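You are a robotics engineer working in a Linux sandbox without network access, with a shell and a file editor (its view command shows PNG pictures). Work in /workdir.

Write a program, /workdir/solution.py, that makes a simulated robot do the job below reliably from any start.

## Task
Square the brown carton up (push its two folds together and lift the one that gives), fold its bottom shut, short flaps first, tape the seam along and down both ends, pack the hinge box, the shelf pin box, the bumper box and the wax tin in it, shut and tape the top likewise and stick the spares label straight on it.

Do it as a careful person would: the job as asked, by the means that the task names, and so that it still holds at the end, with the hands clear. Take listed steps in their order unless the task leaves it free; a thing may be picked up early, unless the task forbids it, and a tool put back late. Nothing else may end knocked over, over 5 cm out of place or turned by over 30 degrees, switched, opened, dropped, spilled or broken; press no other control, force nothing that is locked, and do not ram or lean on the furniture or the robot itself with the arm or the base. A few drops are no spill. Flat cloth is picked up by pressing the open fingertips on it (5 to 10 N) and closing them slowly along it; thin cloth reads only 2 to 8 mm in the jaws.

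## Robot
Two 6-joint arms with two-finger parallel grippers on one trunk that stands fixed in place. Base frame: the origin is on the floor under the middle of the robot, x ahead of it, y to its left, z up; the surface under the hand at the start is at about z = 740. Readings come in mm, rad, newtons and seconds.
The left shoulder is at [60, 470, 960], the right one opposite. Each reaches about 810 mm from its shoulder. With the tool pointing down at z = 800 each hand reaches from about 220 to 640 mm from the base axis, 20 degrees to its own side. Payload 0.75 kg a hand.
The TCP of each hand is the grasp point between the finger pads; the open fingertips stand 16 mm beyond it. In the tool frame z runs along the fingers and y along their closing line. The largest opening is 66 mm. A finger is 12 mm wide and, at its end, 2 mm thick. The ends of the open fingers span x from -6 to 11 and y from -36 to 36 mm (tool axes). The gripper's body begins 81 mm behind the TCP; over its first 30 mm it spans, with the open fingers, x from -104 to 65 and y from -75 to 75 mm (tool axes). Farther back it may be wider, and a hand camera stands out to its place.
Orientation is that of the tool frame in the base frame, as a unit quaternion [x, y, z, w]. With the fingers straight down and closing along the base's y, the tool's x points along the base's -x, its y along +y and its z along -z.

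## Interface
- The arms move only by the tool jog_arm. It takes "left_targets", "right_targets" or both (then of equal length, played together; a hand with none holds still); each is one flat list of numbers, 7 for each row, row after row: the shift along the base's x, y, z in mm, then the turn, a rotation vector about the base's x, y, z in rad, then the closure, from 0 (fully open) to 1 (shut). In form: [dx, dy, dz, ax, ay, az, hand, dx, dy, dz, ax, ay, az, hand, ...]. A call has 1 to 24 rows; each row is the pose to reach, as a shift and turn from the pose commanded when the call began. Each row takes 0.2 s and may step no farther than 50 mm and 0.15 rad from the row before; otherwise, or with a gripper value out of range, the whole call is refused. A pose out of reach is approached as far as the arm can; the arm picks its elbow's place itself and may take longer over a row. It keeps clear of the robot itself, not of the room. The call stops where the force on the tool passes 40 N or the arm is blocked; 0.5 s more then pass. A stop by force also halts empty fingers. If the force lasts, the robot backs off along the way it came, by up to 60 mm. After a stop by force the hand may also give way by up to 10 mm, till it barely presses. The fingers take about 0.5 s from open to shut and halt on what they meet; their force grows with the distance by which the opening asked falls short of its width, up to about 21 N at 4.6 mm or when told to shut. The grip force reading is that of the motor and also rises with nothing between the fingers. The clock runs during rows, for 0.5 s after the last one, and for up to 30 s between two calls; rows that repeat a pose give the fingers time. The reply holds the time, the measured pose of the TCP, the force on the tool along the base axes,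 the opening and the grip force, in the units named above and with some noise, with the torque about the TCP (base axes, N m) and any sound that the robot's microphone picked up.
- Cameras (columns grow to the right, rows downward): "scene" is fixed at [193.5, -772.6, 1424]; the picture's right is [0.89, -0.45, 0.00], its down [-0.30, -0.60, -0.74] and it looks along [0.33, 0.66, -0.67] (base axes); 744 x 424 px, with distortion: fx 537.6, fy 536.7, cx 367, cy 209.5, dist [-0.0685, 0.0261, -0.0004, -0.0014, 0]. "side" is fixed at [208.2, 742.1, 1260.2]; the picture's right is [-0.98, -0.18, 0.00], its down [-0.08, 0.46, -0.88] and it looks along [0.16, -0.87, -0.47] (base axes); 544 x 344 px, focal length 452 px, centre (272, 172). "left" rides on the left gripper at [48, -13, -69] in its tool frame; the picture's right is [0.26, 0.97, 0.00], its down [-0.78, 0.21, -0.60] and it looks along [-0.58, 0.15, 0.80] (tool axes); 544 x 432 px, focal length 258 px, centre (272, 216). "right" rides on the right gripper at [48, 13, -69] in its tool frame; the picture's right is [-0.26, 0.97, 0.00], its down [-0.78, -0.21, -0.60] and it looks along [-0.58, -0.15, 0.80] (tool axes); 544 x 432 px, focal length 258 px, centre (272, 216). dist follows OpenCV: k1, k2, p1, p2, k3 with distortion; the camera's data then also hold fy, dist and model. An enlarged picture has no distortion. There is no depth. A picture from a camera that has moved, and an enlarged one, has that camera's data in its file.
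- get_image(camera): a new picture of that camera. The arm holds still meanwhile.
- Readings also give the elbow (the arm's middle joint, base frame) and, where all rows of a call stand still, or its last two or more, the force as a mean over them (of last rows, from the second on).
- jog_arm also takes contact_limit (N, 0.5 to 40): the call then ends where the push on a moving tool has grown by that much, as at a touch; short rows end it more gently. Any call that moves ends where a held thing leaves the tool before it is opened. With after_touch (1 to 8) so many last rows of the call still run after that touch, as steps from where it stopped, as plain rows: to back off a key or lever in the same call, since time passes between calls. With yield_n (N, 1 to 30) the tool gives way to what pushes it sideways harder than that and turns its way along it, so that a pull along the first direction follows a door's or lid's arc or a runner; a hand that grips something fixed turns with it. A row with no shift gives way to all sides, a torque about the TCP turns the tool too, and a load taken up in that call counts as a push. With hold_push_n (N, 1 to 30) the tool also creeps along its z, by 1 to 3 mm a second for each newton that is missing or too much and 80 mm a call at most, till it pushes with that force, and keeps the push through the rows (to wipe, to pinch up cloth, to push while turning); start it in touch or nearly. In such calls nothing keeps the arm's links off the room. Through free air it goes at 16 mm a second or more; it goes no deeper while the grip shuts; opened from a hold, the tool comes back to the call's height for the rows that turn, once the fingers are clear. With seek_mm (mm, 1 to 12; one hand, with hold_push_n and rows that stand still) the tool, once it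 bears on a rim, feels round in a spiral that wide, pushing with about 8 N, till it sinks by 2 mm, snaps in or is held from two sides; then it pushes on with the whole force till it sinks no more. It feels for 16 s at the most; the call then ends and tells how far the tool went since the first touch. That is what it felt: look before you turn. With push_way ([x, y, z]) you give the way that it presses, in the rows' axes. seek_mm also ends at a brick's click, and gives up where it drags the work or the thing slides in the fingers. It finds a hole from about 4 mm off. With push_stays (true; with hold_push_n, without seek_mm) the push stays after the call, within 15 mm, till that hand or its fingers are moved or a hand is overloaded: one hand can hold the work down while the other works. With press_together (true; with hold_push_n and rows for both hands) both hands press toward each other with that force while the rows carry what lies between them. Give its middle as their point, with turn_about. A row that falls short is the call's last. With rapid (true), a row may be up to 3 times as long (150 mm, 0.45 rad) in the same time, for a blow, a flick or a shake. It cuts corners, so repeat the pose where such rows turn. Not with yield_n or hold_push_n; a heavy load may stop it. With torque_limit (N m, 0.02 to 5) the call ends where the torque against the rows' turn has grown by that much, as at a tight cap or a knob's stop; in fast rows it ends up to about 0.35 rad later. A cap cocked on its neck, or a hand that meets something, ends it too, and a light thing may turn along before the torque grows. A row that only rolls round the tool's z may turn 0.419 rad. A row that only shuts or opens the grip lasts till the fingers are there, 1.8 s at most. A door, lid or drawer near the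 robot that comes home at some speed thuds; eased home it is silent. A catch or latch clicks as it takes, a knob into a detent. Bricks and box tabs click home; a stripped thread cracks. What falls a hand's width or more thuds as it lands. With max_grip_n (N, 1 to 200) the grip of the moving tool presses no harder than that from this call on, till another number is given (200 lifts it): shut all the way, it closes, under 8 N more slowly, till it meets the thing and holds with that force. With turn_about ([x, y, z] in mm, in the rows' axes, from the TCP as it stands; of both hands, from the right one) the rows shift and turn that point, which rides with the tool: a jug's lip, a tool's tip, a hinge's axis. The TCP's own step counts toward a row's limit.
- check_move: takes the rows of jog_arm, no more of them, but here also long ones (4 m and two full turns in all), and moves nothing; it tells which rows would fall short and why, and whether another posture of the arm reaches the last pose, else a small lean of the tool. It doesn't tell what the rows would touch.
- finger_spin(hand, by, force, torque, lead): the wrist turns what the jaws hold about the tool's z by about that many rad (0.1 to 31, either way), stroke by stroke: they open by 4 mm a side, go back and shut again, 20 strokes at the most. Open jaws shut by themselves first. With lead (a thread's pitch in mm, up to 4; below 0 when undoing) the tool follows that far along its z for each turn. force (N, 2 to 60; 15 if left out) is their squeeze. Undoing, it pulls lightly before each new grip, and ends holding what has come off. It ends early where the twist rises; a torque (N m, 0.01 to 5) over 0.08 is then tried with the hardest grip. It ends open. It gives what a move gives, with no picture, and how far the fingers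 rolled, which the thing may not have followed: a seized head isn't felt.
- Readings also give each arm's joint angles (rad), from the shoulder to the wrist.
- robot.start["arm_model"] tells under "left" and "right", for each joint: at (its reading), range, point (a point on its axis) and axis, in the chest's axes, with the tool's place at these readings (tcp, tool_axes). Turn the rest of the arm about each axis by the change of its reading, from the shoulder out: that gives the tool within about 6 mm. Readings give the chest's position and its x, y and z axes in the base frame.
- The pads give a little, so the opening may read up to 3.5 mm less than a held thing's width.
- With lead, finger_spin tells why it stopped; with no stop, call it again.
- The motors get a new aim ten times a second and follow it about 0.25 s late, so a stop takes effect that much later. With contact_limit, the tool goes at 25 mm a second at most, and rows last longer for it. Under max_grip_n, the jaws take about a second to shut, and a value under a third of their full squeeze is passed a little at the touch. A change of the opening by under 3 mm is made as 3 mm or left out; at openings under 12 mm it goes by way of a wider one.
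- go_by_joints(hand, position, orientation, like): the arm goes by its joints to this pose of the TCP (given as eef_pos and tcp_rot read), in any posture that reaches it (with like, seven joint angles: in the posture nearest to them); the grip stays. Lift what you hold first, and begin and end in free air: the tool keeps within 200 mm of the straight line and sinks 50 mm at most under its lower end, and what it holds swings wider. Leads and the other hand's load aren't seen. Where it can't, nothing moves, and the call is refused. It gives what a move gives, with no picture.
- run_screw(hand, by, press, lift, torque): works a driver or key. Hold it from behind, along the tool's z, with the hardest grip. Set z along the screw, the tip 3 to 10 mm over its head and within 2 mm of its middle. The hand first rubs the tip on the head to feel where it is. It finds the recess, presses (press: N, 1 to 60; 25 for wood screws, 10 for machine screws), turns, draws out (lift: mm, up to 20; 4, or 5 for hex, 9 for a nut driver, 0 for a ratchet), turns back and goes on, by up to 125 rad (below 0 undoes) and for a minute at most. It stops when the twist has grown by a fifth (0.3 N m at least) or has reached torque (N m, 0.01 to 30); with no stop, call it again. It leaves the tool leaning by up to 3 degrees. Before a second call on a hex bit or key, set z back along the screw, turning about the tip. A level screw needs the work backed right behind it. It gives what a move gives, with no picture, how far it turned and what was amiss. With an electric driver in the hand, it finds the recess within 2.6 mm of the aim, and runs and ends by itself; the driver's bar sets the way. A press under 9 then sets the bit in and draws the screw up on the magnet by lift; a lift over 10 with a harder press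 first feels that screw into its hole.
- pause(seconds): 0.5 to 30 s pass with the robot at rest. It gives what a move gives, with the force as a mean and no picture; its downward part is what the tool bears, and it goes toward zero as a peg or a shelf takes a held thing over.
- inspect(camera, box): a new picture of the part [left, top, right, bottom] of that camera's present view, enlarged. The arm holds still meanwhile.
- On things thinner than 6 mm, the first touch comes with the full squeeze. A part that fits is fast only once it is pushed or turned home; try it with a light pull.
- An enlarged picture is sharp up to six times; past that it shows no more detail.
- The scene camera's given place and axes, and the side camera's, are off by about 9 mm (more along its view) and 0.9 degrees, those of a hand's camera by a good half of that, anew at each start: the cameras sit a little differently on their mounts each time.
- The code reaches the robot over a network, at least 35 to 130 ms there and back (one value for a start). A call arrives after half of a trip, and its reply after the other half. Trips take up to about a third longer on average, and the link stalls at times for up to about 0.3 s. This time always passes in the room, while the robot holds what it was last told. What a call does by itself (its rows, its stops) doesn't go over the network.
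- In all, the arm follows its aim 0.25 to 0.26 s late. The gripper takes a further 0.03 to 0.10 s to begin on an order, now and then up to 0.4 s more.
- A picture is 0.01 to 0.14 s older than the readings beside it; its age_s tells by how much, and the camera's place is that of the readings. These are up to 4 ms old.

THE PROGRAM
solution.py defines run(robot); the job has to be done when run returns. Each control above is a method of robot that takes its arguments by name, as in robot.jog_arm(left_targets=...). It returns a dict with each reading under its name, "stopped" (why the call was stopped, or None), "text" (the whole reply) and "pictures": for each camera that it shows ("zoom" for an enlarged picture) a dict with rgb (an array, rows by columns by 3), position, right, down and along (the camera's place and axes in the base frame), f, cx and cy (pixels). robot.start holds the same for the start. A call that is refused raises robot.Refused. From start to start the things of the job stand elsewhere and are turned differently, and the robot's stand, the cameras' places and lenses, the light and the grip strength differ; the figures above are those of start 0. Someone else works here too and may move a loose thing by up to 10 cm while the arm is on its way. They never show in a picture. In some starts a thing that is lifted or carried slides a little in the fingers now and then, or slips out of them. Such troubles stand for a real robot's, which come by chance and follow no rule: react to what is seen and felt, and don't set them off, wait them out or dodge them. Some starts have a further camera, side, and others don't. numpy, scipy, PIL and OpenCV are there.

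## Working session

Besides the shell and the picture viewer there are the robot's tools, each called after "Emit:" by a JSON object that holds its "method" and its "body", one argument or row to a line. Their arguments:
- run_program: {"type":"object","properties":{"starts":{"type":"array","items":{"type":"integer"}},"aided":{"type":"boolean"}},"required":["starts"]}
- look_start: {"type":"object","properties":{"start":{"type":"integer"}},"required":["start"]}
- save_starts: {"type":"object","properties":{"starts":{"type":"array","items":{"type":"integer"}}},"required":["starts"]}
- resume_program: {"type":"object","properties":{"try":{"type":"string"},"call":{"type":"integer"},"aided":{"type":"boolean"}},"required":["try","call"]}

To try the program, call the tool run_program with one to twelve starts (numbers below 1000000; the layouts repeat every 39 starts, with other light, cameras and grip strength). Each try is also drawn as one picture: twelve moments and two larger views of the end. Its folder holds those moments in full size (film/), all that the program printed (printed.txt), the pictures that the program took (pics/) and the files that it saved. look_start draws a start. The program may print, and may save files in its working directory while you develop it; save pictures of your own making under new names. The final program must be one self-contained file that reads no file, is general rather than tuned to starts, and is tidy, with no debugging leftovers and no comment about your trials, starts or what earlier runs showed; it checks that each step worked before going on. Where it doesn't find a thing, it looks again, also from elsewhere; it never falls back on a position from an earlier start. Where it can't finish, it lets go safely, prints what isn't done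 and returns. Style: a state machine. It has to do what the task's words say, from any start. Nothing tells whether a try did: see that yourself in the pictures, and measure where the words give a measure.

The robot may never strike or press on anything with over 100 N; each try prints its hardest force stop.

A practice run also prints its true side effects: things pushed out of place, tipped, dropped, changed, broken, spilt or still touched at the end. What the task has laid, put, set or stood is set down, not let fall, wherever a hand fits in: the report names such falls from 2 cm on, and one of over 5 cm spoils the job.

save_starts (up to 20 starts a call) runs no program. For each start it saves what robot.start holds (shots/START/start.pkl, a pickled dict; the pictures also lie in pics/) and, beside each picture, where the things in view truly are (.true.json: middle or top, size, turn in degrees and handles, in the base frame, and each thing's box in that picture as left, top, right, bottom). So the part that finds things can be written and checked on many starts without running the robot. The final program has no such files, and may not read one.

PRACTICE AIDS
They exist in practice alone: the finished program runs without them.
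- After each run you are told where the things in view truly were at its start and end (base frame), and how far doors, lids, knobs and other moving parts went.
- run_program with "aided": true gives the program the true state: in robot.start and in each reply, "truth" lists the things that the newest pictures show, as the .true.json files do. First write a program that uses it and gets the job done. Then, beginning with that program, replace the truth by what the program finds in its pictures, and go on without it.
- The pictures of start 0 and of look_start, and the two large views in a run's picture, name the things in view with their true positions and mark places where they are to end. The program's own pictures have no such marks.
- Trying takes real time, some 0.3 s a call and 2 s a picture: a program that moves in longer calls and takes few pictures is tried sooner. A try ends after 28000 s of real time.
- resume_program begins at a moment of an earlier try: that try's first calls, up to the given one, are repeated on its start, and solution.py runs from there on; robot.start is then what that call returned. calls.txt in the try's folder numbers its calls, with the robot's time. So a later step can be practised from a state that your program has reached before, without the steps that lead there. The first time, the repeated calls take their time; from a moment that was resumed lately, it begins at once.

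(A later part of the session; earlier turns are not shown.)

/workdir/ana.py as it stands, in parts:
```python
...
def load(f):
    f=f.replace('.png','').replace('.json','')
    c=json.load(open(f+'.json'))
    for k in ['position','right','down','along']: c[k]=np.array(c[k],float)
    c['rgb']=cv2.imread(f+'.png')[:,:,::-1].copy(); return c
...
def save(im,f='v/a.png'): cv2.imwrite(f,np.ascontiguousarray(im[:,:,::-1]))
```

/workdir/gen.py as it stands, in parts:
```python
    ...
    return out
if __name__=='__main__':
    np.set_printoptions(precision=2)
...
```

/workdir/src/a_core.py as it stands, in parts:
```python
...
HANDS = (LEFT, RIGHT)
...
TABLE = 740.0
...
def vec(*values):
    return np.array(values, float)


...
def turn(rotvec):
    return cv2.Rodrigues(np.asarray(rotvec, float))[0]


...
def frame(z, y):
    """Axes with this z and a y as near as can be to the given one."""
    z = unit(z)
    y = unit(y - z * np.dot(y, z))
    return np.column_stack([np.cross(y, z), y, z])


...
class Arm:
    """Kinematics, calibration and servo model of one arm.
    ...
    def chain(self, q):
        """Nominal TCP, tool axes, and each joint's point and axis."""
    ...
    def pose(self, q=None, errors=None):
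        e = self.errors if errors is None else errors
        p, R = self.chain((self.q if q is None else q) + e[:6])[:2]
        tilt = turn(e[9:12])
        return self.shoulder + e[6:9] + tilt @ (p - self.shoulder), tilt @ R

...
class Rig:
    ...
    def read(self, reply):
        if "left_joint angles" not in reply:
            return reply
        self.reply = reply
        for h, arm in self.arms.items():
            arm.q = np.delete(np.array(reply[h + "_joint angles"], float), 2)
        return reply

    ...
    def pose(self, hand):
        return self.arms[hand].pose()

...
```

```bash
cd /workdir && for n in 067 074 076 078 079; do echo "#### $n"; sed -n '/^def roller/,$p' runs/${n}_start0/solution.py | tail -n +3; done; python3 -c "
import pickle
D,T,S=pickle.load(open('runs/080_start0/cal.pkl','rb'))
for t in T: print(t)
print({k:(v if k!='rgb' else v.shape) for k,v in D[0][2].items()})
print(S.keys())
"
```

```text
#### 067
def run(robot):
    b=Dev(robot,(0,1)); A=b.arms[Rt]; A.load=V(0,0,3); b.rebase(A)
    c=V(357,-111,928.5); Y=rz(0)
    H=gunhold(b) if not DRY else (V(57,-18,40),FL.T@ry(49.5),49.5)
    def tip(h,x,y,z):
        R=lean(Y@V(0,SIDE[h],0),55); return c+Y@V(x,y,z)-R@V(10,0,16),R
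    def at(y,z,th=0): return gunpose(H,c+Y@V(0,y,z),Y@gunR(th))
    def pr(t): DRY or print(t,(Y.T@(roller(b,H)-c)).round(),b.force(Rt).round(),b.opening(Rt),gunhold(b)[0].round(),b.force(L).round(),b.pose(L)[0].round(),b.state()[:16])
    def rip(): return 'heard: rip' in b.reply.get('text','')
    b.move({L:[tip(L,0,50,0)]},step=10,forces={L:V(0,0,-4)}); b.move({L:[tip(L,0,50,0)]},forces={L:V(0,-3,-25)}); pr('anchor')
    th=-78
    b.move({Rt:[at(-190,20,-45),at(-170,-62,th)]},step=20); b.place({Rt:at(-145,-62,th)}); pr('pre')
    b.move({Rt:[at(-145,-54,th)]},step=4); pr('base')
    for F in (4,6,8,10,12):
        b.move({Rt:[at(-134,-58,th),at(-134,-46,th)]},step=4,forces={Rt:V(0,F,0)}); pr(F)
        if rip(): break
    for z in (-30,-10): b.move({Rt:[at(-134,z,th)]},step=6,forces={Rt:V(0,F,0)}); pr(z)
    b.move({Rt:[at(-150,-5,th),at(-140,28,-45),at(-112,28,-15)]},step=15); pr('over')
    for F in (1,2,3,4,5,6):
        b.move({Rt:[at(-116,9,-15),at(-106,9,-15)]},step=4,forces={Rt:V(0,0,-F)}); pr(F)
        if rip(): break
    b.move({Rt:[at(20,9,-15)]},step=8,forces={Rt:V(0,0,-6)}); pr('run')
    b.move({Rt:[at(20,40,-15),at(-20,140,-15)]},step=20); pr('up')
    b.move({Rt:[at(-200,100,-15)]}); b.move({L:[tip(L,0,100,70)]}); pr('off')
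    # put back
    G=rz(10); O=V(474,-529,769); NOSE=V(153.5,-50.5,-29)
    def home(pitch,lift=0):
        Rg=G@ry(pitch); R=Rg@H[1].T; return O+G@NOSE+V(0,0,lift)-R@(H[0]+H[1]@NOSE),R
    P=V(400,-480,1120)
    b.move({Rt:[(P,rz(a)@FL) for a in (180,130,70,10)]})
    g=lambda: DRY or print(b.truth['red tape gun']['centre'],b.truth['red tape gun']['yaw'],b.truth['red tape gun']['tilt'],b.force(Rt).round(),b.pose(Rt)[0].round())
    b.move({Rt:[home(H[2],60),home(H[2],0)]},step=20); g()
    T=G@FL; grip=O+G@V(-52,-17,-3); N=O+G@NOSE
    for k in (.75,.5,.25,0):
        b.move({Rt:[(N+G@ry(H[2]*k)@G.T@(grip-N),T)]},step=20,free=False); g()
    A.load=ZERO; b.grip({Rt:0}); g(); b.move({Rt:[(grip+V(0,0,150),T)]}); g()
    b.pic('scene')
#### 074
def run(robot):
    b=Dev(robot,(0,0))
    c=V(353,-111,928.5); S=V(370,-130,928.5)
    RR={L:lean(rz(-4)@EY,50),Rt:lean(rz(8)@-EY,50)}
    def push(h,c,a,half,d,out=0,up=0):
        M=rz(a); s=SIDE[h]; R=RR[h]
        return c+M@V(-s*(half+out+np.interp(a,[-45,0],[0,8])),s*d,-22+up)-R@V(-3,0,16),R
    for h in HANDS: b.arms[h].grip=1
    for half,d in ((89,90),(124,60)):
        if half<100:
            G={}
            for h in HANDS:
                m,Q=b.arms[h].plan([push(h,c,-a,124,60) for a in range(0,91,10)]); print(m,Q[0],Q[-1])
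                G[h]=b.arms[h].track([push(h,c,0,half,d,20,90)],Q[0])[0]
            b.sweep(G)
        else:
            b.move({h:[(b.pose(h)[0]+V(0,0,60),RR[h]),push(h,c,0,half,d,20,60)] for h in HANDS})
        b.place({h:push(h,c,0,half,d,18) for h in HANDS})
        b.move({h:[push(h,c+(S-c)*a/90,-a,half,d) for a in range(0,91,10)] for h in HANDS},step=12); b.pr('pushed'); print(b.walls()[0])
        c=S
        b.move({h:[push(h,c,-90,half,d,20)] for h in HANDS},step=10); b.pr('back')
    b.move({h:[(b.pose(h)[0]+V(0,SIDE[h]*30,90),b.pose(h)[1])] for h in HANDS})
    b.pic('scene'); c,Y=b.walls(); print(c,heading(Y[:,0]))
    # roll
    def grasp(h,c,phi,out):
        M=Y@ry(phi); back=V(0,SIDE[h],0); R=M@ry(-45)@lean(back,60)
        return c+M@(back*(124+out))-R@V(2,0,16),R
    G={}
    for h in HANDS:
        m,Q=b.arms[h].plan([grasp(h,c,a,0) for a in range(0,91,10)]); print(h,round(m,2),Q[0],Q[-1]); b.arms[h].grip=0
        p,R=grasp(h,c,0,30); G[h]=b.arms[h].track([(p+V(0,0,90),R)],Q[0])[0]
    b.sweep(G); b.place({h:grasp(h,c,0,15) for h in HANDS})
    F=lambda f,up=0:{h:[Y@V(0,-SIDE[h]*k,up) for k in f] for h in HANDS}
    b.move({h:[grasp(h,c,0,0)]*4 for h in HANDS},step=6,forces=F([0,0,3,6,9])); b.pr('in')
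    E=V(440,-150,0)
    def centre(phi,lift):
        k=phi/90; t=np.radians(phi); p=c+(E-c)*k; p[2]=740+89*np.sin(t)+136*np.cos(t)+lift; return p
    for phis in ((0,10,20),(30,45),(60,75),(90,)):
        b.move({h:[grasp(h,centre(a,12),a,0) for a in phis] for h in HANDS},step=15,forces=F([9]*(len(phis)+1),.6)); b.pr(phis[-1])
    b.move({h:[grasp(h,centre(90,-2),90,0)] for h in HANDS},step=6,forces=F([9,9])); b.pr('down')
    b.move({h:[grasp(h,centre(90,-2),90,o) for o in (0,0,0,0,3,8,25)] for h in HANDS},step=6,forces=F([9,6.5,4,2,0,0,0,0])); b.pr('out')
    b.move({h:[(b.pose(h)[0]+V(0,SIDE[h]*30,120),b.pose(h)[1])] for h in HANDS})
    b.pic('scene'); print(b.walls())
#### 076
def run(robot):
    b=Dev(robot,(0,0))
    c=V(353,-111,876); Y=rz(0); E=V(385,-130,0)
    F=lambda f,up=0:{h:[Y@V(0,-SIDE[h]*k,up) for k in f] for h in HANDS}
    def height(phi):
        t=np.radians(phi); return 740+89*np.sin(t)+(136 if phi<90 else -52.5)*np.cos(t)
    for p0,mid,off in ((0,45,V(-30,0,0)),(90,170,V(-20,0,-27))):
        def grasp(h,c,phi,out):
            M=Y@ry(phi); back=V(0,SIDE[h],0); R=M@ry(-mid)@lean(back,76)
            return c+M@(off+back*(124+out))-R@V(-6,0,16),R
        def centre(phi,lift):
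            p=c+(E-c)*(phi-p0)/90; p[2]=height(phi)+lift; return p
        G={}
        for h in HANDS:
            m,Q=b.arms[h].plan([grasp(h,centre(a,0),a,0) for a in range(p0,p0+91,10)]); print(h,round(m,2),Q[0],Q[-1])
            p,R=grasp(h,c,p0,30); G[h]=b.arms[h].track([(p+V(0,0,60),R)],Q[0])[0]
        if p0==0: b.sweep(G)
        b.place({h:grasp(h,c,p0,14) for h in HANDS})
        b.move({h:[grasp(h,c,p0,0)]*4 for h in HANDS},step=6,forces=F([0,0,3,6,9])); b.pr('in')
        A=range(p0,p0+91,10)
        b.move({h:[grasp(h,centre(a,14),a,0) for a in A] for h in HANDS},step=15,forces=F([9]*(len(A)+1),.6)); b.pr(A[-1])
        a=p0+90
        b.move({h:[grasp(h,centre(a,-2),a,0)] for h in HANDS},step=6,forces=F([9,9])); b.pr('down')
        b.move({h:[grasp(h,centre(a,-2),a,o) for o in (0,0,0,0,3,8,22)] for h in HANDS},step=6,forces=F([9,6.5,4,2,0,0,0,0])); b.pr('out')
        c=centre(a,0); print(c,b.walls()[0])
    b.pic('scene'); b.pic('side')
    b.move({h:[(b.pose(h)[0]+V(0,SIDE[h]*30,120),b.pose(h)[1])] for h in HANDS})
    print(b.walls())
#### 078
def run(robot):
    b=Dev(robot,(0,0)); A=b.arms[L]
    E=V(548,142,815)
    def at(p,beta,az=180,flip=1):
        back=rz(az)@EX; R=lean(back,beta)@rz(90*flip); return p-R@V(2,0,16),R
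    def pr(t): b.pr(t,[L],[b.opening(L),b.truth.get('spares label')])
    A.grip=.55
    b.place({L:at(E+V(-25,0,6),72)}); b.place({L:at(E+V(13,0,-1),72)},within=1.5); pr('in')
    b.grip({L:1}); pr('grip'); b.zoom('side',[30,150,220,290])
    b.move({L:[at(E+V(0,0,25),72)]},step=6); pr('up'); b.zoom('side',[30,150,220,290])
    b.move({L:[at(E+V(-20,0,70),72)]},step=10); pr('up'); 
    b.move({L:[at(E+V(-50,0,170),72)]},step=20); pr('up'); b.pic('side'); b.pic(L)
#### 079
def run(robot):
    b=Dev(robot,(1,0)); A=b.arms[L]
    c=V(353,-111,928.5); T=c+V(-43,0,0)
    def at(p,beta,az=90,flip=1):
        back=rz(az)@EX; R=lean(back,beta)@rz(90*flip); return p-R@V(2,0,16),R
    def pr(t):
        l=b.truth.get('spares label'); b.pr(t,HANDS,[b.opening(L),l['centre'],l['yaw'],l['tilt'],l['foot_top_z']])
    def arc(a): t=np.radians(a); return at(T+V(0,-57+101*np.cos(t),101*np.sin(t)+3),70)
    m,Q=A.plan([arc(36),arc(0)]); print(m,Q)
    RR=lean(-EY,30)
    tip=lambda x,y,z:(T+V(x,y,z)-RR@V(10,0,16),RR)
    b.arms[Rt].grip=.5
    b.sweep({Rt:b.arms[Rt].plan([tip(0,-130,80)])[1][0]})
    b.move({L:[(V(450,100,1060),b.pose(L)[1])]}); b.sweep({L:A.track([(arc(36)[0]+V(0,0,70),arc(36)[1])],Q[0])[0]}); b.place({L:(arc(36)[0]+V(0,0,15),arc(36)[1])}); pr('above')
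    b.move({L:[arc(36),arc(25)]},step=6); pr(25)
    b.move({L:[arc(12),arc(0)]},step=6); pr(0); b.zoom('scene',[180,100,400,240])
    b.place({Rt:tip(0,-40,15)})
    b.move({Rt:[tip(0,-40,0),tip(0,-35,0)]},step=5,forces={Rt:[ZERO,V(0,0,-3),V(0,0,-6)]}); pr('press')
    b.move({Rt:[tip(0,5,0)]},step=8,forces={Rt:V(0,0,-6)}); pr('wipe')
    b.grip({L:.8}); pr('open'); b.zoom('scene',[180,100,400,240])
    p,R=arc(0); b.move({L:[(p+V(0,30,3),R)]},step=6); pr('out'); b.zoom('scene',[180,100,400,240])
    b.move({L:[(p+V(0,120,80),R)]}); pr('away')
    b.move({Rt:[tip(0,52,0)]},step=8,forces={Rt:V(0,0,-6)}); pr('wipe')
    b.move({Rt:[tip(0,52,30),tip(0,-200,100)]}); pr('end'); b.zoom('scene',[180,100,400,240]); b.pic('side')
{'name': 'brown carton', 'centre': [460.0, -98.0, 742.0], 'size': [240.0, 101.0, 4.0], 'yaw': -90.0, 'tilt': 0, 'foot_top_z': [740.0, 743.0]}
{'name': 'hinge box', 'centre': [367.0, 90.0, 760.0], 'size': [100.0, 52.0, 40.0], 'yaw': -70.0, 'tilt': 0, 'foot_top_z': [740.0, 780.0]}
{'name': 'brown carton inside', 'top': [415.0, -98.0, 828.0], 'size': [228.0, 158.0], 'yaw': -90.0}
{'name': 'shelf pin box', 'centre': [328.0, 222.0, 755.0], 'size': [70.0, 45.0, 30.0], 'yaw': 138.0, 'tilt': 0, 'foot_top_z': [740.0, 770.0]}
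{'name': 'bumper box', 'centre': [453.0, 215.0, 752.0], 'size': [75.0, 48.0, 25.0], 'yaw': 140.0, 'tilt': 0, 'foot_top_z': [740.0, 765.0]}
{'name': 'wax tin', 'centre': [465.0, 92.0, 757.0], 'size': [54.0, 54.0, 34.0], 'yaw': -99.0, 'tilt': 0, 'foot_top_z': [740.0, 774.0]}
{'name': 'spares label', 'centre': [605.0, 142.0, 815.0], 'size': [76.0, 114.0, 0.0], 'yaw': -90.0, 'tilt': 0, 'foot_top_z': [814.0, 816.0]}
{'name': 'brown carton back bottom flap', 'centre': [366.0, -268.0, 752.0], 'handles': [[331.0, -307.0, 752.0]], 'moves': 'turns', 'axis': [0.0, -1.0, 0.0], 'pivot': [409.0, -268.0, 752.0], 'now': 0.0, 'shut_open': [90.0, 0.0]}
{'name': 'brown carton front bottom flap', 'centre': [366.0, -98.0, 742.0], 'handles': [[331.0, -59.0, 742.0]], 'moves': 'turns', 'axis': [0.0, 1.0, 0.0], 'pivot': [409.0, -98.0, 742.0], 'now': 0.0, 'shut_open': [90.0, 0.0]}
{'name': 'brown carton back wall', 'centre': [460.0, -268.0, 752.0], 'moves': 'turns', 'axis': [-1.0, 0.0, 0.0], 'pivot': [460.0, -388.0, 750.0], 'now': 178.0, 'shut_open': [90.0, 0.0]}
{'name': 'brown carton left bottom flap', 'centre': [370.0, -63.0, 749.0], 'handles': [[335.0, -90.0, 750.0]], 'moves': 'turns', 'axis': [0.0, -1.0, 0.03], 'pivot': [413.0, -63.0, 749.0], 'now': 0.0, 'shut_open': [90.0, 0.0]}
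{'name': 'brown carton right bottom flap', 'centre': [370.0, -303.0, 745.0], 'handles': [[335.0, -276.0, 744.0]], 'moves': 'turns', 'axis': [0.0, 1.0, -0.03], 'pivot': [413.0, -303.0, 745.0], 'now': -0.0, 'shut_open': [90.0, 0.0]}
{'name': 'brown carton left wall', 'centre': [460.0, -63.0, 749.0], 'moves': 'turns', 'axis': [-1.0, 0.0, 0.0], 'pivot': [460.0, -148.0, 750.0], 'now': 2.0, 'shut_open': [90.0, 0.0]}
{'name': 'brown carton right wall', 'centre': [460.0, -303.0, 745.0], 'moves': 'turns', 'axis': [-1.0, 0.0, 0.0], 'pivot': [460.0, -218.0, 743.0], 'now': 2.0, 'shut_open': [90.0, 0.0]}
{'name': 'brown carton back top flap', 'centre': [554.0, -268.0, 752.0], 'handles': [[589.0, -268.0, 752.0]], 'moves': 'turns', 'axis': [0.0, 1.0, 0.0], 'pivot': [511.0, -268.0, 752.0], 'now': 0.0, 'shut_open': [90.0, 0.0]}
{'name': 'brown carton front top flap', 'centre': [554.0, -98.0, 742.0], 'handles': [[589.0, -98.0, 742.0]], 'moves': 'turns', 'axis': [0.0, -1.0, 0.0], 'pivot': [511.0, -98.0, 742.0], 'now': 0.0, 'shut_open': [90.0, 0.0]}
{'name': 'red tape gun', 'centre': [474.0, -529.0, 769.0], 'size': [307.0, 125.0, 58.0], 'yaw': 10.0, 'tilt': 0, 'foot_top_z': [740.0, 798.0], 'handles': [[385.0, -562.0, 769.0]]}
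{'name': 'packing tape roll', 'centre': [460.0, -693.0, 764.0], 'size': [108.0, 108.0, 48.0], 'yaw': 90.0, 'tilt': 0, 'foot_top_z': [740.0, 788.0]}
{'name': 'brown carton right top flap', 'centre': [550.0, -303.0, 745.0], 'handles': [[585.0, -303.0, 745.0]], 'moves': 'turns', 'axis': [0.0, -1.0, 0.03], 'pivot': [507.0, -303.0, 745.0], 'now': -0.0, 'shut_open': [90.0, 0.0]}
{'name': 'label feeder', 'centre': [631.0, 142.0, 777.0], 'size': [120.0, 118.0, 75.0], 'yaw': -90.0, 'tilt': 0, 'foot_top_z': [740.0, 815.0]}
{'name': 'brown carton left top flap', 'centre': [550.0, -63.0, 749.0], 'handles': [[585.0, -63.0, 749.0]], 'moves': 'turns', 'axis': [0.0, 1.0, -0.03], 'pivot': [507.0, -63.0, 749.0], 'now': 0.0, 'shut_open': [90.0, 0.0]}
{'name': 'marker pen', 'centre': [640.0, -697.0, 747.0], 'size': [136.0, 17.0, 14.0], 'yaw': -20.0, 'tilt': 0, 'foot_top_z': [739.0, 755.0]}
{'position': array([ 297.3,  129.4, 1180. ]), 'right': array([-0.1166,  0.8947, -0.431 ]), 'down': array([0.8526, 0.3128, 0.4187]), 'along': array([ 0.5094, -0.3187, -0.7994]), 'f': 257.8, 'cx': 272.0, 'cy': 216.0, 'age_s': 0.045, 'rgb': (432, 544, 3)}
dict_keys(['stopped', 'text', 'clock', 'left_eef_pos', 'left_tcp_rot', 'left_wrist_force', 'left_wrist_torque', 'left_opening', 'left_grasp_force', 'left_joint angles', 'left_elbow', 'right_eef_pos', 'right_tcp_rot', 'right_wrist_force', 'right_wrist_torque', 'right_opening', 'right_grasp_force', 'right_joint angles', 'right_elbow', 'chest position', 'chest axes', 'truth', 'pictures', 'arm_model'])
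```

```bash
cd /workdir && ls start0/pics shots/3 shots/3/pics; python3 - <<'E'
import pickle,numpy as np
from PIL import Image
ims=[]
for s in (0,1,7,9,17,31):
    D,T,S=pickle.load(open(f'runs/080_start{s}/cal.pkl','rb'))
    ims.append(np.hstack([D[i][2]['rgb'] for i in (0,10,19)]))
Image.fromarray(np.vstack(ims[:3])).save('v/a.png')
Image.fromarray(np.vstack(ims[3:])).save('v/b.png')
E
nproc; free -g; python3 -c "import cv2,scipy,numpy;print(cv2.__version__,scipy.__version__,numpy.__version__)"
```

```text
shots/3:
pics
start.pkl

shots/3/pics:
000_left.json
000_left.png
000_left.true.json
000_right.json
000_right.png
000_right.true.json
000_scene.json
000_scene.png
000_scene.true.json
000_side.json
000_side.png
000_side.true.json

start0/pics:
000_left.json
000_left.png
000_right.json
000_right.png
000_scene.json
000_scene.png
000_side.json
000_side.png
2
               total        used        free      shared  buff/cache   available
Mem:               3           0           3           0           0           3
Swap:              0           0           0
4.12.0 1.16.1 2.3.5
```

View /workdir/v/a.png

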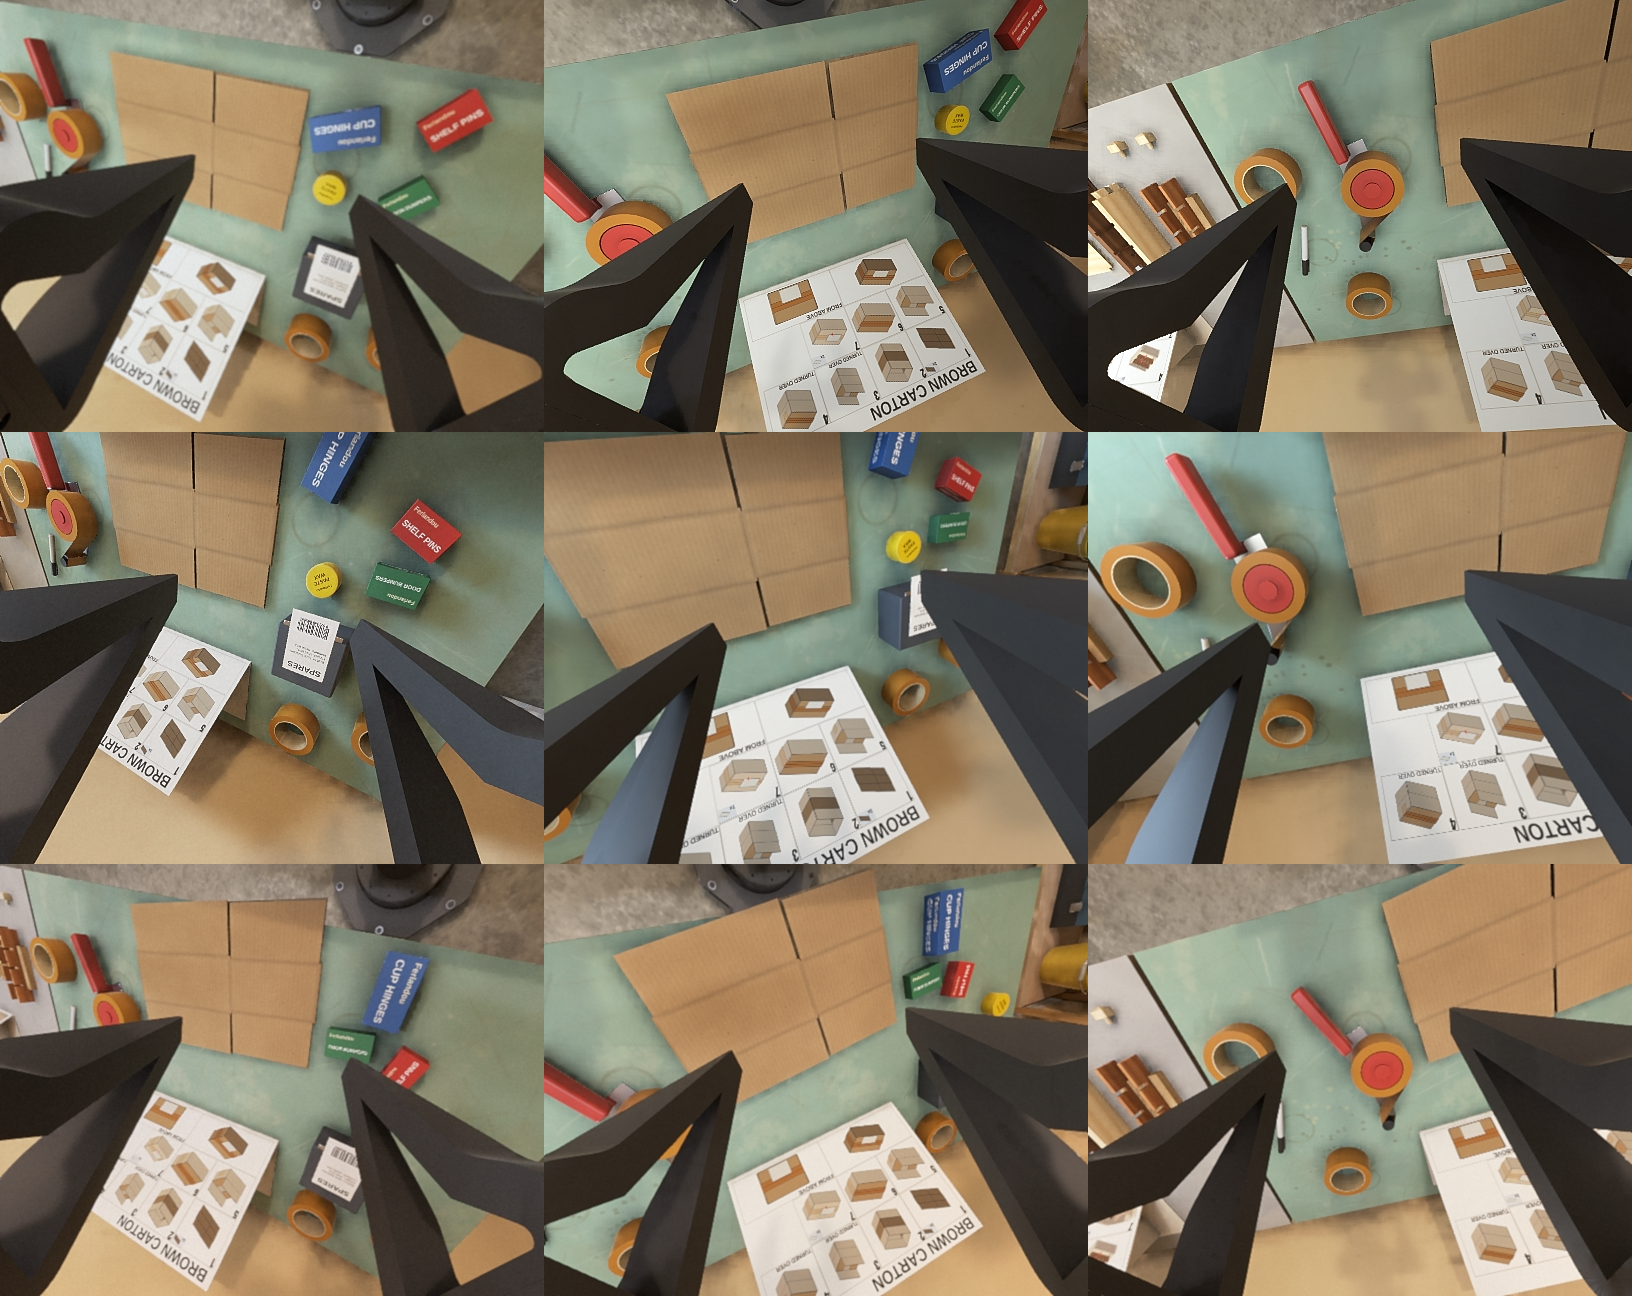

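View /workdir/v/b.png

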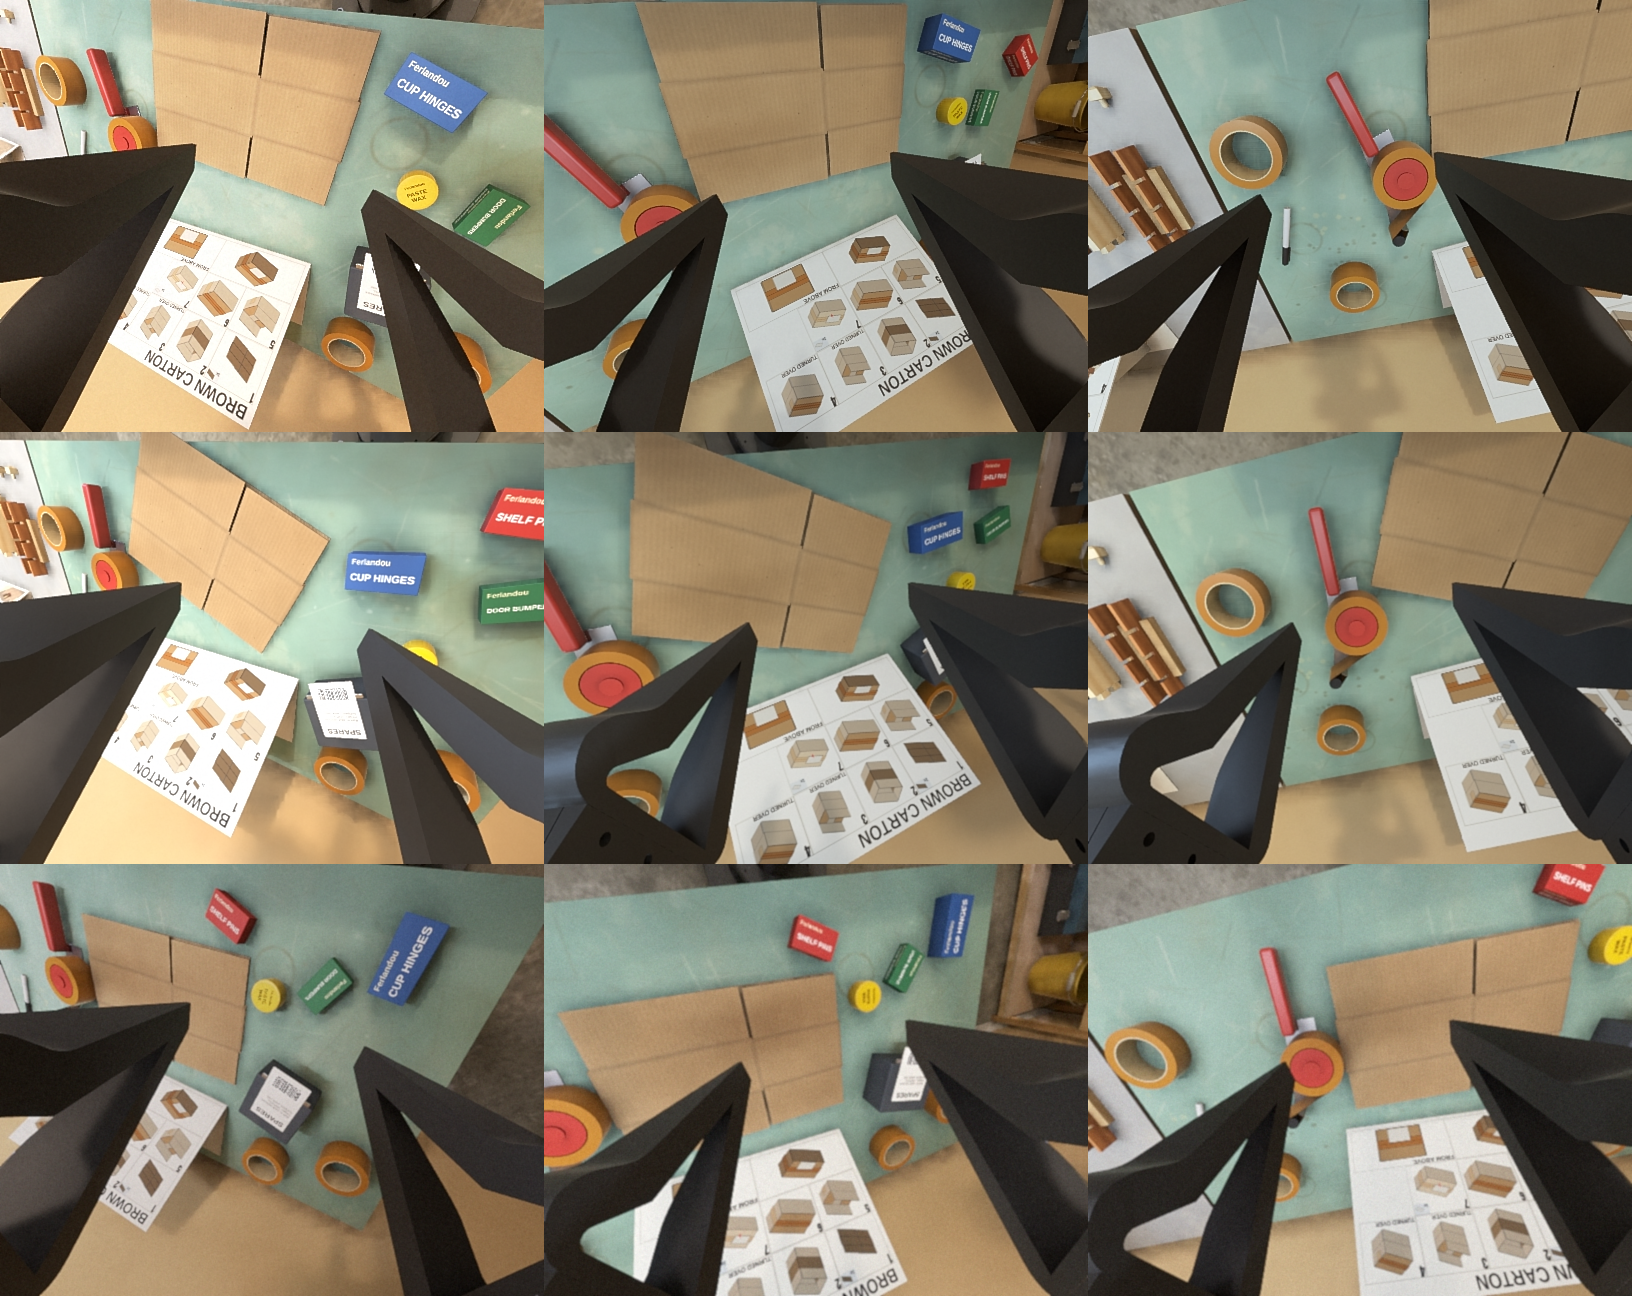

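```bash
cd /workdir && cat > src/b_vision.py <<'E'


# ------------------------------------------------------------------ pictures

def corners(*spans):
    """The corners of the box with these spans along x, y and z."""
    return np.array(list(itertools.product(*spans)), float)


def finger(opening, side):
    """Points that enclose one finger, in the tool frame."""
    inner = side * opening / 2
    return np.vstack([corners((-6, 11), (inner, inner + side * 3), (16,)),
                      corners((-36, 25), (inner, inner + side * 38), (-62,))])


class View:
    """A picture of a hand camera, placed by the arm's calibration."""

    def __init__(self, arm, picture, opening):
        self.arm, self.q, self.opening = arm, arm.q, opening
        self.rgb, self.f, self.centre = picture["rgb"], picture["f"], vec(picture["cx"], picture["cy"]) - 0.5
        p, R = arm.chain(arm.q)[:2]
        axes = Rotation.from_matrix(np.column_stack([picture[k] for k in ("right", "down", "along")])).as_matrix()
        self.mount = R.T @ (picture["position"] - p), R.T @ axes
        self.settle()

    def placed(self, errors):
        p, R = self.arm.pose(self.q, errors)
        return p + R @ (self.mount[0] + errors[12:15]), R @ turn(errors[15:18]) @ self.mount[1]

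    def settle(self):
        """Take the arm's present calibration over."""
        self.at, self.axes = self.placed(self.arm.errors)
        p, R = self.arm.pose(self.q)
        self.hidden = cv2.dilate(self.paint([p + finger(self.opening, s) @ R.T for s in (1, -1)]), np.ones((15, 15))) > 0

    def project(self, points):
        local = (points - self.at) @ self.axes
        return self.centre + self.f * local[..., :2] / np.maximum(local[..., 2:], 5)

    def rays(self, pixels):
        """Unit directions in the camera's own axes."""
        local = np.dstack([*np.moveaxis((pixels - self.centre) / self.f, -1, 0), np.ones(pixels.shape[:-1])])
        return (local / np.linalg.norm(local, axis=-1, keepdims=True)).reshape(*pixels.shape[:-1], 3)

    def paint(self, solids):
        """A mask of what these convex solids cover."""
        mask = np.zeros(self.rgb.shape[:2], np.uint8)
        for points in solids:
            outline = np.clip(self.project(points) * 16, -1e6, 1e6).round().astype(np.int32)
            cv2.fillConvexPoly(mask, cv2.convexHull(outline), 1, shift=4)
        return mask

    def from_above(self, image, grid):
        """An image of this view resampled at a grid of points; zero where they are not seen."""
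        pixels = self.project(grid).astype(np.float32)
        pixels[(grid - self.at) @ self.axes[:, 2] < 50] = -99
        return cv2.remap(image, pixels, None, cv2.INTER_LINEAR)


def level_grid(xs, ys, z):
    return np.dstack([*np.meshgrid(xs, ys, indexing="ij"), np.full((len(xs), len(ys)), z)])


# --------------------------------------------------------------- calibration

def features(view):
    """Pixels and descriptors of features, found in the picture as it is and as seen from above."""
    sift, pitch = cv2.SIFT_create(contrastThreshold=0.012), 0.8
    grey, clear = cv2.cvtColor(view.rgb, cv2.COLOR_RGB2GRAY), (~view.hidden).astype(np.uint8)
    grid = level_grid(np.arange(200, 820, pitch), np.arange(-600, 400, pitch), TABLE + 10)
    near = np.linalg.norm(grid - view.at, axis=2) < 600
    pixels, descriptors = [], []
    for flat in (False, True):
        image, mask = grey, clear
        if flat:
            image, mask = view.from_above(grey, grid), cv2.erode(view.from_above(clear, grid) * near, np.ones((9, 9)))
        points, found = sift.detectAndCompute(image, mask)
        if points:
            spots = np.array([point.pt for point in points]) - 0.25
            pixels.append(view.project(grid[0, 0] + pitch * spots[:, ::-1] @ np.eye(2, 3)) if flat else spots)
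            descriptors.append(np.sqrt(found / found.sum(1, keepdims=True)))
    return (np.vstack(pixels), np.vstack(descriptors)) if pixels else None


def matches(views):
    """Features seen twice: the two views' numbers and the two pixels of each."""
    found, rows = [features(view) for view in views], []
    for i, j in itertools.combinations([k for k, f in enumerate(found) if f and len(f[0]) > 20], 2):
        likeness = found[i][1] @ found[j][1].T
        best = likeness.argmax(1)
        second, first = (1 - np.partition(likeness, -2, 1)[:, -2:]).T
        keep = (first < 0.64 * second) & (likeness.argmax(0)[best] == np.arange(len(best)))
        a, b = found[i][0][keep], found[j][0][best[keep]]
        if len(a) >= 12:
            flat = [(u - views[k].centre) / views[k].f for k, u in ((i, a), (j, b))]
            fits = cv2.findEssentialMat(*flat, np.eye(3), cv2.RANSAC, 0.999, 1.5 / views[i].f)[1]
            if fits is not None and fits.sum() >= 12:
                rows += [(i, j, *u, *v) for u, v, ok in zip(a, b, fits.ravel()) if ok]
    rows = np.array(rows).reshape(-1, 6)
    return rows[:, :2].astype(int), rows[:, 2:].reshape(-1, 2, 2)
E
sed -i 's/^import cv2$/import itertools\n\nimport cv2/' src/a_core.py
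cat > off.py <<'E'
# offline loader: all of src as one namespace
import glob,pickle,time,sys,os
exec('\n'.join(open(f).read() for f in sorted(glob.glob('/workdir/src/*.py'))))
from PIL import Image
np.set_printoptions(precision=1,suppress=True,linewidth=220)
def calset(s,run='080'):
    D,T,S=pickle.load(open(f'/workdir/runs/{run}_start{s}/cal.pkl','rb'))
    arms={h:Arm(h) for h in HANDS}; views=[]
    for h,q,c in D: arms[h].q=q; views.append(View(arms[h],c,66))
    return arms,views,{t['name']:t for t in T},S
def sheet(ims,cols,out='/workdir/v/a.png',scale=1):
    ims=[cv2.resize(np.ascontiguousarray(i),None,fx=scale,fy=scale,interpolation=cv2.INTER_AREA) for i in ims]
    ims=[np.dstack([i]*3) if i.ndim==2 else i for i in ims]
    ims+=[ims[0]*0]*(-len(ims)%cols)
    Image.fromarray(np.vstack([np.hstack(ims[k:k+cols]) for k in range(0,len(ims),cols)]).astype(np.uint8)).save(out)
SETS=(0,1,7,9,17,31)
E
cat > t.py <<'E'
from off import *
ims=[]
for s in SETS:
    arms,views,T,S=calset(s); t=time.time(); P,U=matches(views); print(s,len(P),time.time()-t,np.bincount(P.ravel(),minlength=20),views[0].mount[0],views[10].mount[0],views[0].f,views[10].f)
    pickle.dump((P,U),open(f'v/m{s}.pkl','wb'))
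    for k in (0,10):
        v=views[k]; im=v.rgb.copy(); im[v.hidden]=im[v.hidden]//2+np.array([100,0,100],np.uint8); ims.append(im)
sheet(ims,4,scale=.6)
print(views[0].q)
np.set_printoptions(precision=4); print(pickle.load(open('cal/0.pkl','rb')),views[3].q)
E
python3 t.py
```

```text
0 4373 16.743377685546875 [719 265 375 484 523 372 597 441 253 322 637 155 417 640 289 427 712 662 288 168] [ 47.9 -12.7 -69. ] [ 48.2  12.2 -69.7] 257.8 257.8
1 5677 18.23577880859375 [ 842  550  639  470  539  299  581  477  451  532  762  285  604  645  326  637 1011  855  531  318] [ 47.9 -11.9 -69.7] [ 47.9  12.6 -69.4] 257.8 257.8
7 7152 18.60561442375183 [1299  570  575  566  786  679  922  374  425  518 1370  449  932 1239  382  843 1145  747  207  276] [ 48.7 -13.6 -68.3] [ 48.3  12.4 -69.5] 257.8 257.8
9 5422 19.06951665878296 [1046  618  476  564  527  543  521  304  461  618  890  263  596  845  440  502  557  586  319  168] [ 47.7 -11.6 -69. ] [ 47.8  12.3 -69.8] 257.8 257.8
17 6832 20.146329641342163 [1153  657  694  598  672  486  536  845  507  652 1056  247  847 1019  365  728 1106  874  431  191] [ 48.3 -12.9 -68.3] [ 48.8  12.4 -69.7] 257.8 257.8
31 6499 22.9973201751709 [ 955  494  621  630  902  555  842  326  530  467  778  365  420  747  410  771 1177  950  412  646] [ 49.4 -12.9 -68.3] [ 48.   13.  -68.7] 257.8 257.8
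[0.8 0.2 1.2 0.4 1.5 0.6]
{'left': array([ 0.0062, -0.0076, -0.0072, -0.0572,  0.0263,  0.0682,  2.3108, -2.6962,  0.9489,  0.0023,  0.0138, -0.0062,  4.5057, -3.0912, -3.7241, -0.0052,  0.0063,  0.012 ]), 'right': array([ 0.0115,  0.0052, -0.0024, -0.0546, -0.0254,  0.0013,  0.5206,  1.3342,  1.0416, -0.0039, -0.0047,  0.0115,  1.7358, -3.7008, -2.5739,  0.0066, -0.0098,  0.0177])} [ 1.358 -0.309  2.402 -0.983  0.88   0.169]
```

View /workdir/v/a.png

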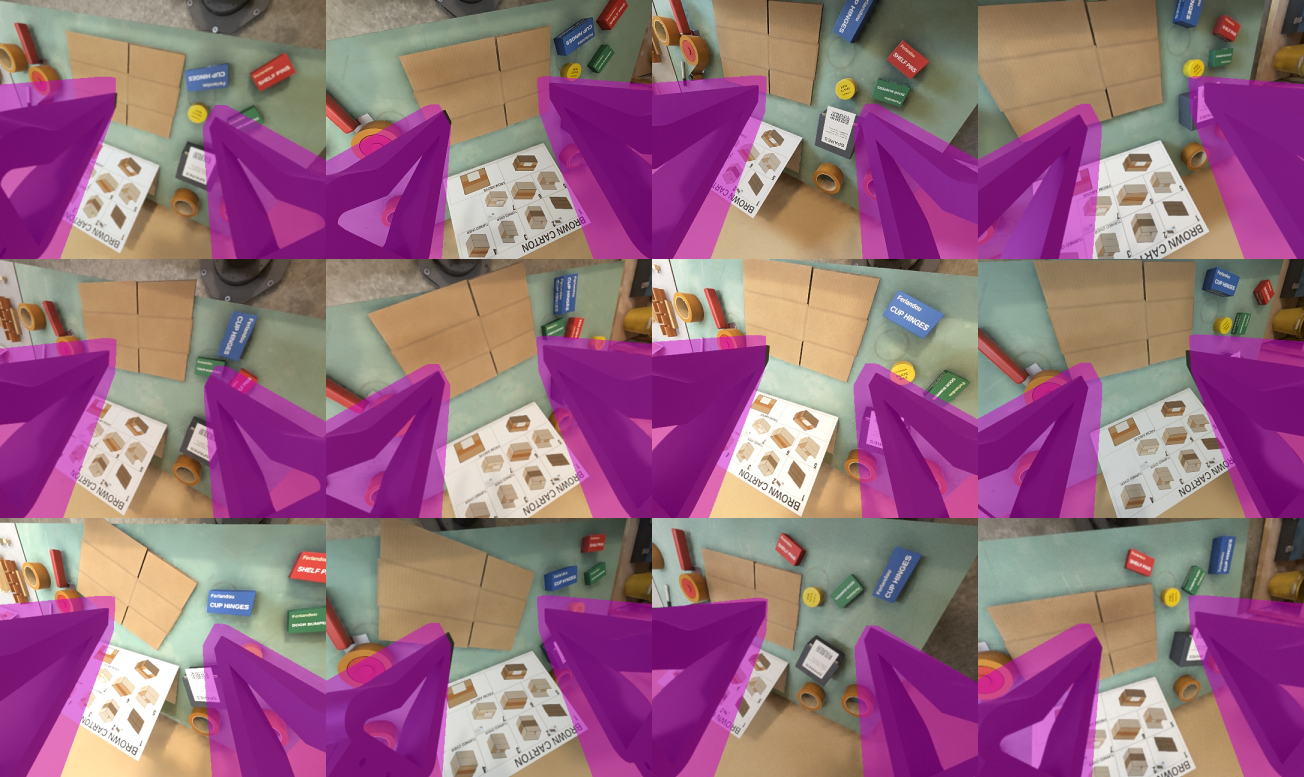

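```bash
cd /workdir && cat > t.py <<'E'
from off import *
PRIOR=np.tile(np.r_[[.012]*3,[.05]*3,[2.5]*3,[.009]*3,[4.]*3,[.012]*3],2)
def solve(views,P,U,levels=(20,20,10,10,5,5,3,2,2,1,1,1,.7,.7)):
    rays=views[0].rays(U); x=np.zeros(36); hand=[HANDS.index(v.arm.hand) for v in views]
    def sights(x):
        e=(x*PRIOR).reshape(2,18); at,axes=map(np.array,zip(*[v.placed(e[k]) for v,k in zip(views,hand)]))
        return at[P],np.einsum('nkij,nkj->nki',axes[P],rays)
    def res(x):
        at,d=sights(x); t=at[:,1]-at[:,0]
        return 258*(np.cross(d[:,0],d[:,1])*t).sum(1)/np.linalg.norm(np.cross(t[:,None],d),axis=(1,2))
    for s in levels:
        r=res(x); J=np.array([res(x+1e-4*d)-r for d in np.eye(36)])/1e-4; w=1/(1+(r/s)**2)**2/s**2*.5
        H=J*w@J.T+np.eye(36); x=x-np.linalg.solve(H,J@(w*r)+x)
    r=res(x); at,d=sights(x)
    Pm=np.eye(3)-d[...,None]*d[...,None,:]; X=np.linalg.solve(Pm.sum(1)+1e-9*np.eye(3),np.einsum('nkij,nkj->ni',Pm,at)[...,None])[...,0]
    return x,r,X,np.arccos((d[:,0]*d[:,1]).sum(1))
if __name__=='__main__':
  import matplotlib; matplotlib.use('Agg'); import matplotlib.pyplot as plt
  fig,ax=plt.subplots(6,2,figsize=(16,18))
  for k,s in enumerate(SETS):
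    arms,views,T,S=calset(s); P,U=pickle.load(open(f'v/m{s}.pkl','rb')); t=time.time()
    x,r,X,ang=solve(views,P,U); print(s,round(time.time()-t,1),np.median(np.abs(r)).round(2),(np.abs(r)<1).mean().round(2)); print(x.reshape(2,18))
    pickle.dump((x*PRIOR,r,X,ang),open(f'v/x{s}.pkl','wb'))
    ok=(np.abs(r)<1)&(ang>.25); col=np.array([views[p[0]].rgb[int(u[0,1]),int(u[0,0])] for p,u in zip(P,U)])/255
    ax[k,0].scatter(X[ok,1],X[ok,0],c=col[ok],s=8); ax[k,0].set_xlim(500,-800); ax[k,0].set_ylim(150,850)
    ax[k,1].scatter(X[ok,1],X[ok,2],c=col[ok],s=8); ax[k,1].set_xlim(500,-800); ax[k,1].set_ylim(720,830); ax[k,1].grid()
  plt.tight_layout(); plt.savefig('v/a.png',dpi=80)
E
python3 -c "import matplotlib" ; cat plot.py | head -30
```

```text
import numpy as np,cv2
def panel(series,title='',W=280,H=190):
    """series: list of (x,y,colour or values,line?)"""
    im=np.full((H,W,3),255,np.uint8); X=np.concatenate([s[0] for s in series]); Y=np.concatenate([s[1] for s in series])
    x0,x1,y0,y1=X.min(),X.max()+1e-9,Y.min(),Y.max()+1e-9
    px=lambda x,y:(int(8+(x-x0)/(x1-x0)*(W-16)),int(H-18-(y-y0)/(y1-y0)*(H-36)))
    cv2.line(im,px(x0,0),px(x1,0),(200,200,200)); cv2.line(im,px(0,y0),px(0,y1),(200,200,200))
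    for s in series:
        c=s[2]
        if not isinstance(c,tuple): c=np.asarray(c,float); c=cv2.applyColorMap(((c-c.min())/(np.ptp(c)+1e-9)*255).astype(np.uint8)[:,None],cv2.COLORMAP_JET)[:,0].tolist()
        else: c=[c]*len(s[0])
        for i,(x,y) in enumerate(zip(s[0],s[1])):
            cv2.circle(im,px(x,y),2,c[i],-1)
            if len(s)>3 and i: cv2.line(im,px(s[0][i-1],s[1][i-1]),px(x,y),c[i])
    cv2.putText(im,'%s y %.3g..%.3g'%(title,y0,y1),(3,12),0,.4,(0,0,0)); cv2.putText(im,'x %.3g..%.3g'%(x0,x1),(3,H-4),0,.4,(0,0,0)); cv2.rectangle(im,(0,0),(W-1,H-1),(0,0,0)); return im
def grid(rows,f='v/a.png'): cv2.imwrite(f,np.vstack([np.hstack(r) for r in rows]))Traceback (most recent call last):
  File "<string>", line 1, in <module>
    import matplotlib
ModuleNotFoundError: No module named 'matplotlib'
```

```bash
cd /workdir && python3 - <<'E'
s=open('t.py').read()
s=s[:s.index("if __name__")]+'''if __name__=='__main__':
  ims=[]
  for k,s in enumerate(SETS):
    arms,views,T,S=calset(s); P,U=pickle.load(open(f'v/m{s}.pkl','rb')); t=time.time()
    x,r,X,ang=solve(views,P,U); print(s,round(time.time()-t,1),np.median(np.abs(r)).round(2),(np.abs(r)<1).mean().round(2)); print(x.reshape(2,18))
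    pickle.dump((x*PRIOR,r,X,ang),open(f'v/x{s}.pkl','wb'))
    ok=(np.abs(r)<1)&(ang>.25); col=np.array([views[p[0]].rgb[int(u[0,1]),int(u[0,0])] for p,u in zip(P,U)])
    a=np.full((280,700,3),255,np.uint8); b=a.copy()
    for z in range(720,830,10): cv2.line(b,(0,(830-z)*5//2),(700,(830-z)*5//2),(255,0,0) if z==740 else (220,220,220))
    for p,c in zip(X[ok],col[ok].tolist()):
        cv2.circle(a,(int((500-p[1])*.5),int((800-p[0])*.45)),1,c,-1); cv2.circle(b,(int((500-p[1])*.5),int((830-p[2])*2.5)),1,c,-1)
    ims+=[a,b]
  sheet(ims,2)
'''
open('t.py','w').write(s)
E
python3 t.py
```

```text
0 1.3 0.19 0.89
[[ 0.5 -0.7 -0.3 -1.1  0.5  1.   0.2 -0.7 -0.1  0.3  0.9 -0.4  1.2 -0.9 -1.1 -0.4  0.6 -0.2]
 [ 1.3  0.6 -0.4 -1.1 -0.5  0.3 -0.2  0.7  0.1 -0.1 -0.9  1.   0.5 -1.1 -0.6  0.6 -0.9  0.2]]
1 1.4 0.17 0.89
[[-0.2 -0.5 -0.2  0.5 -0.1  0.1 -0.   0.2 -0.   0.1  0.4  0.2 -0.1  0.3  0.7 -0.2 -0.5 -0. ]
 [-0.3  0.2 -0.1  0.2 -0.  -0.7  0.  -0.2  0.  -0.  -0.4 -0.2 -1.4 -0.6  3.2 -0.4 -0.  -0.1]]
7 1.6 0.17 0.91
[[-0.6  0.3  0.2  0.5 -0.1  0.8  0.   0.8  0.  -0.3  0.1  0.4  1.   0.3 -0.9  0.1  1.1 -0.2]
 [-0.4  0.4  0.3  0.7 -0.3 -0.3 -0.  -0.8 -0.   0.2 -0.1 -0.3  0.3 -0.2 -0.4  0.  -0.1  0. ]]
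9 1.4 0.18 0.89
[[-0.5 -0.2 -0.5  0.4  0.2  0.5  0.1  0.2 -0.1  0.  -0.   0.4 -0.3 -0.9  0.3  0.2  0.2  0. ]
 [-0.1 -0.4  0.4  0.4 -0.6 -1.1 -0.1 -0.2  0.1  0.3  0.  -0.1  0.4  1.  -0.1 -0.7  0.4 -0.4]]
17 1.5 0.22 0.9
[[-0.6  0.3 -0.1  0.6  0.3 -1.   0.   0.6  0.1 -0.2 -0.   0.5 -0.2  0.   1.3  0.4  0.7  0.1]
 [-0.6  0.3 -0.3  0.8  0.2 -0.7 -0.  -0.6 -0.1  0.   0.  -0.4  1.8 -0.6 -2.2  0.4  0.5  0.1]]
31 1.5 0.21 0.88
[[ 0.8 -0.7 -0.3 -0.8 -0.1  0.6 -0.3  0.  -0.1  0.5  0.5 -0.6 -0.6 -0.3 -0.6  0.   0.8 -0.1]
 [-0.5  0.1 -0.3  0.5  0.3 -0.6  0.3 -0.   0.1 -0.1 -0.5 -0.4  1.8 -0.4 -1.1 -0.2  0.3  0. ]]
```

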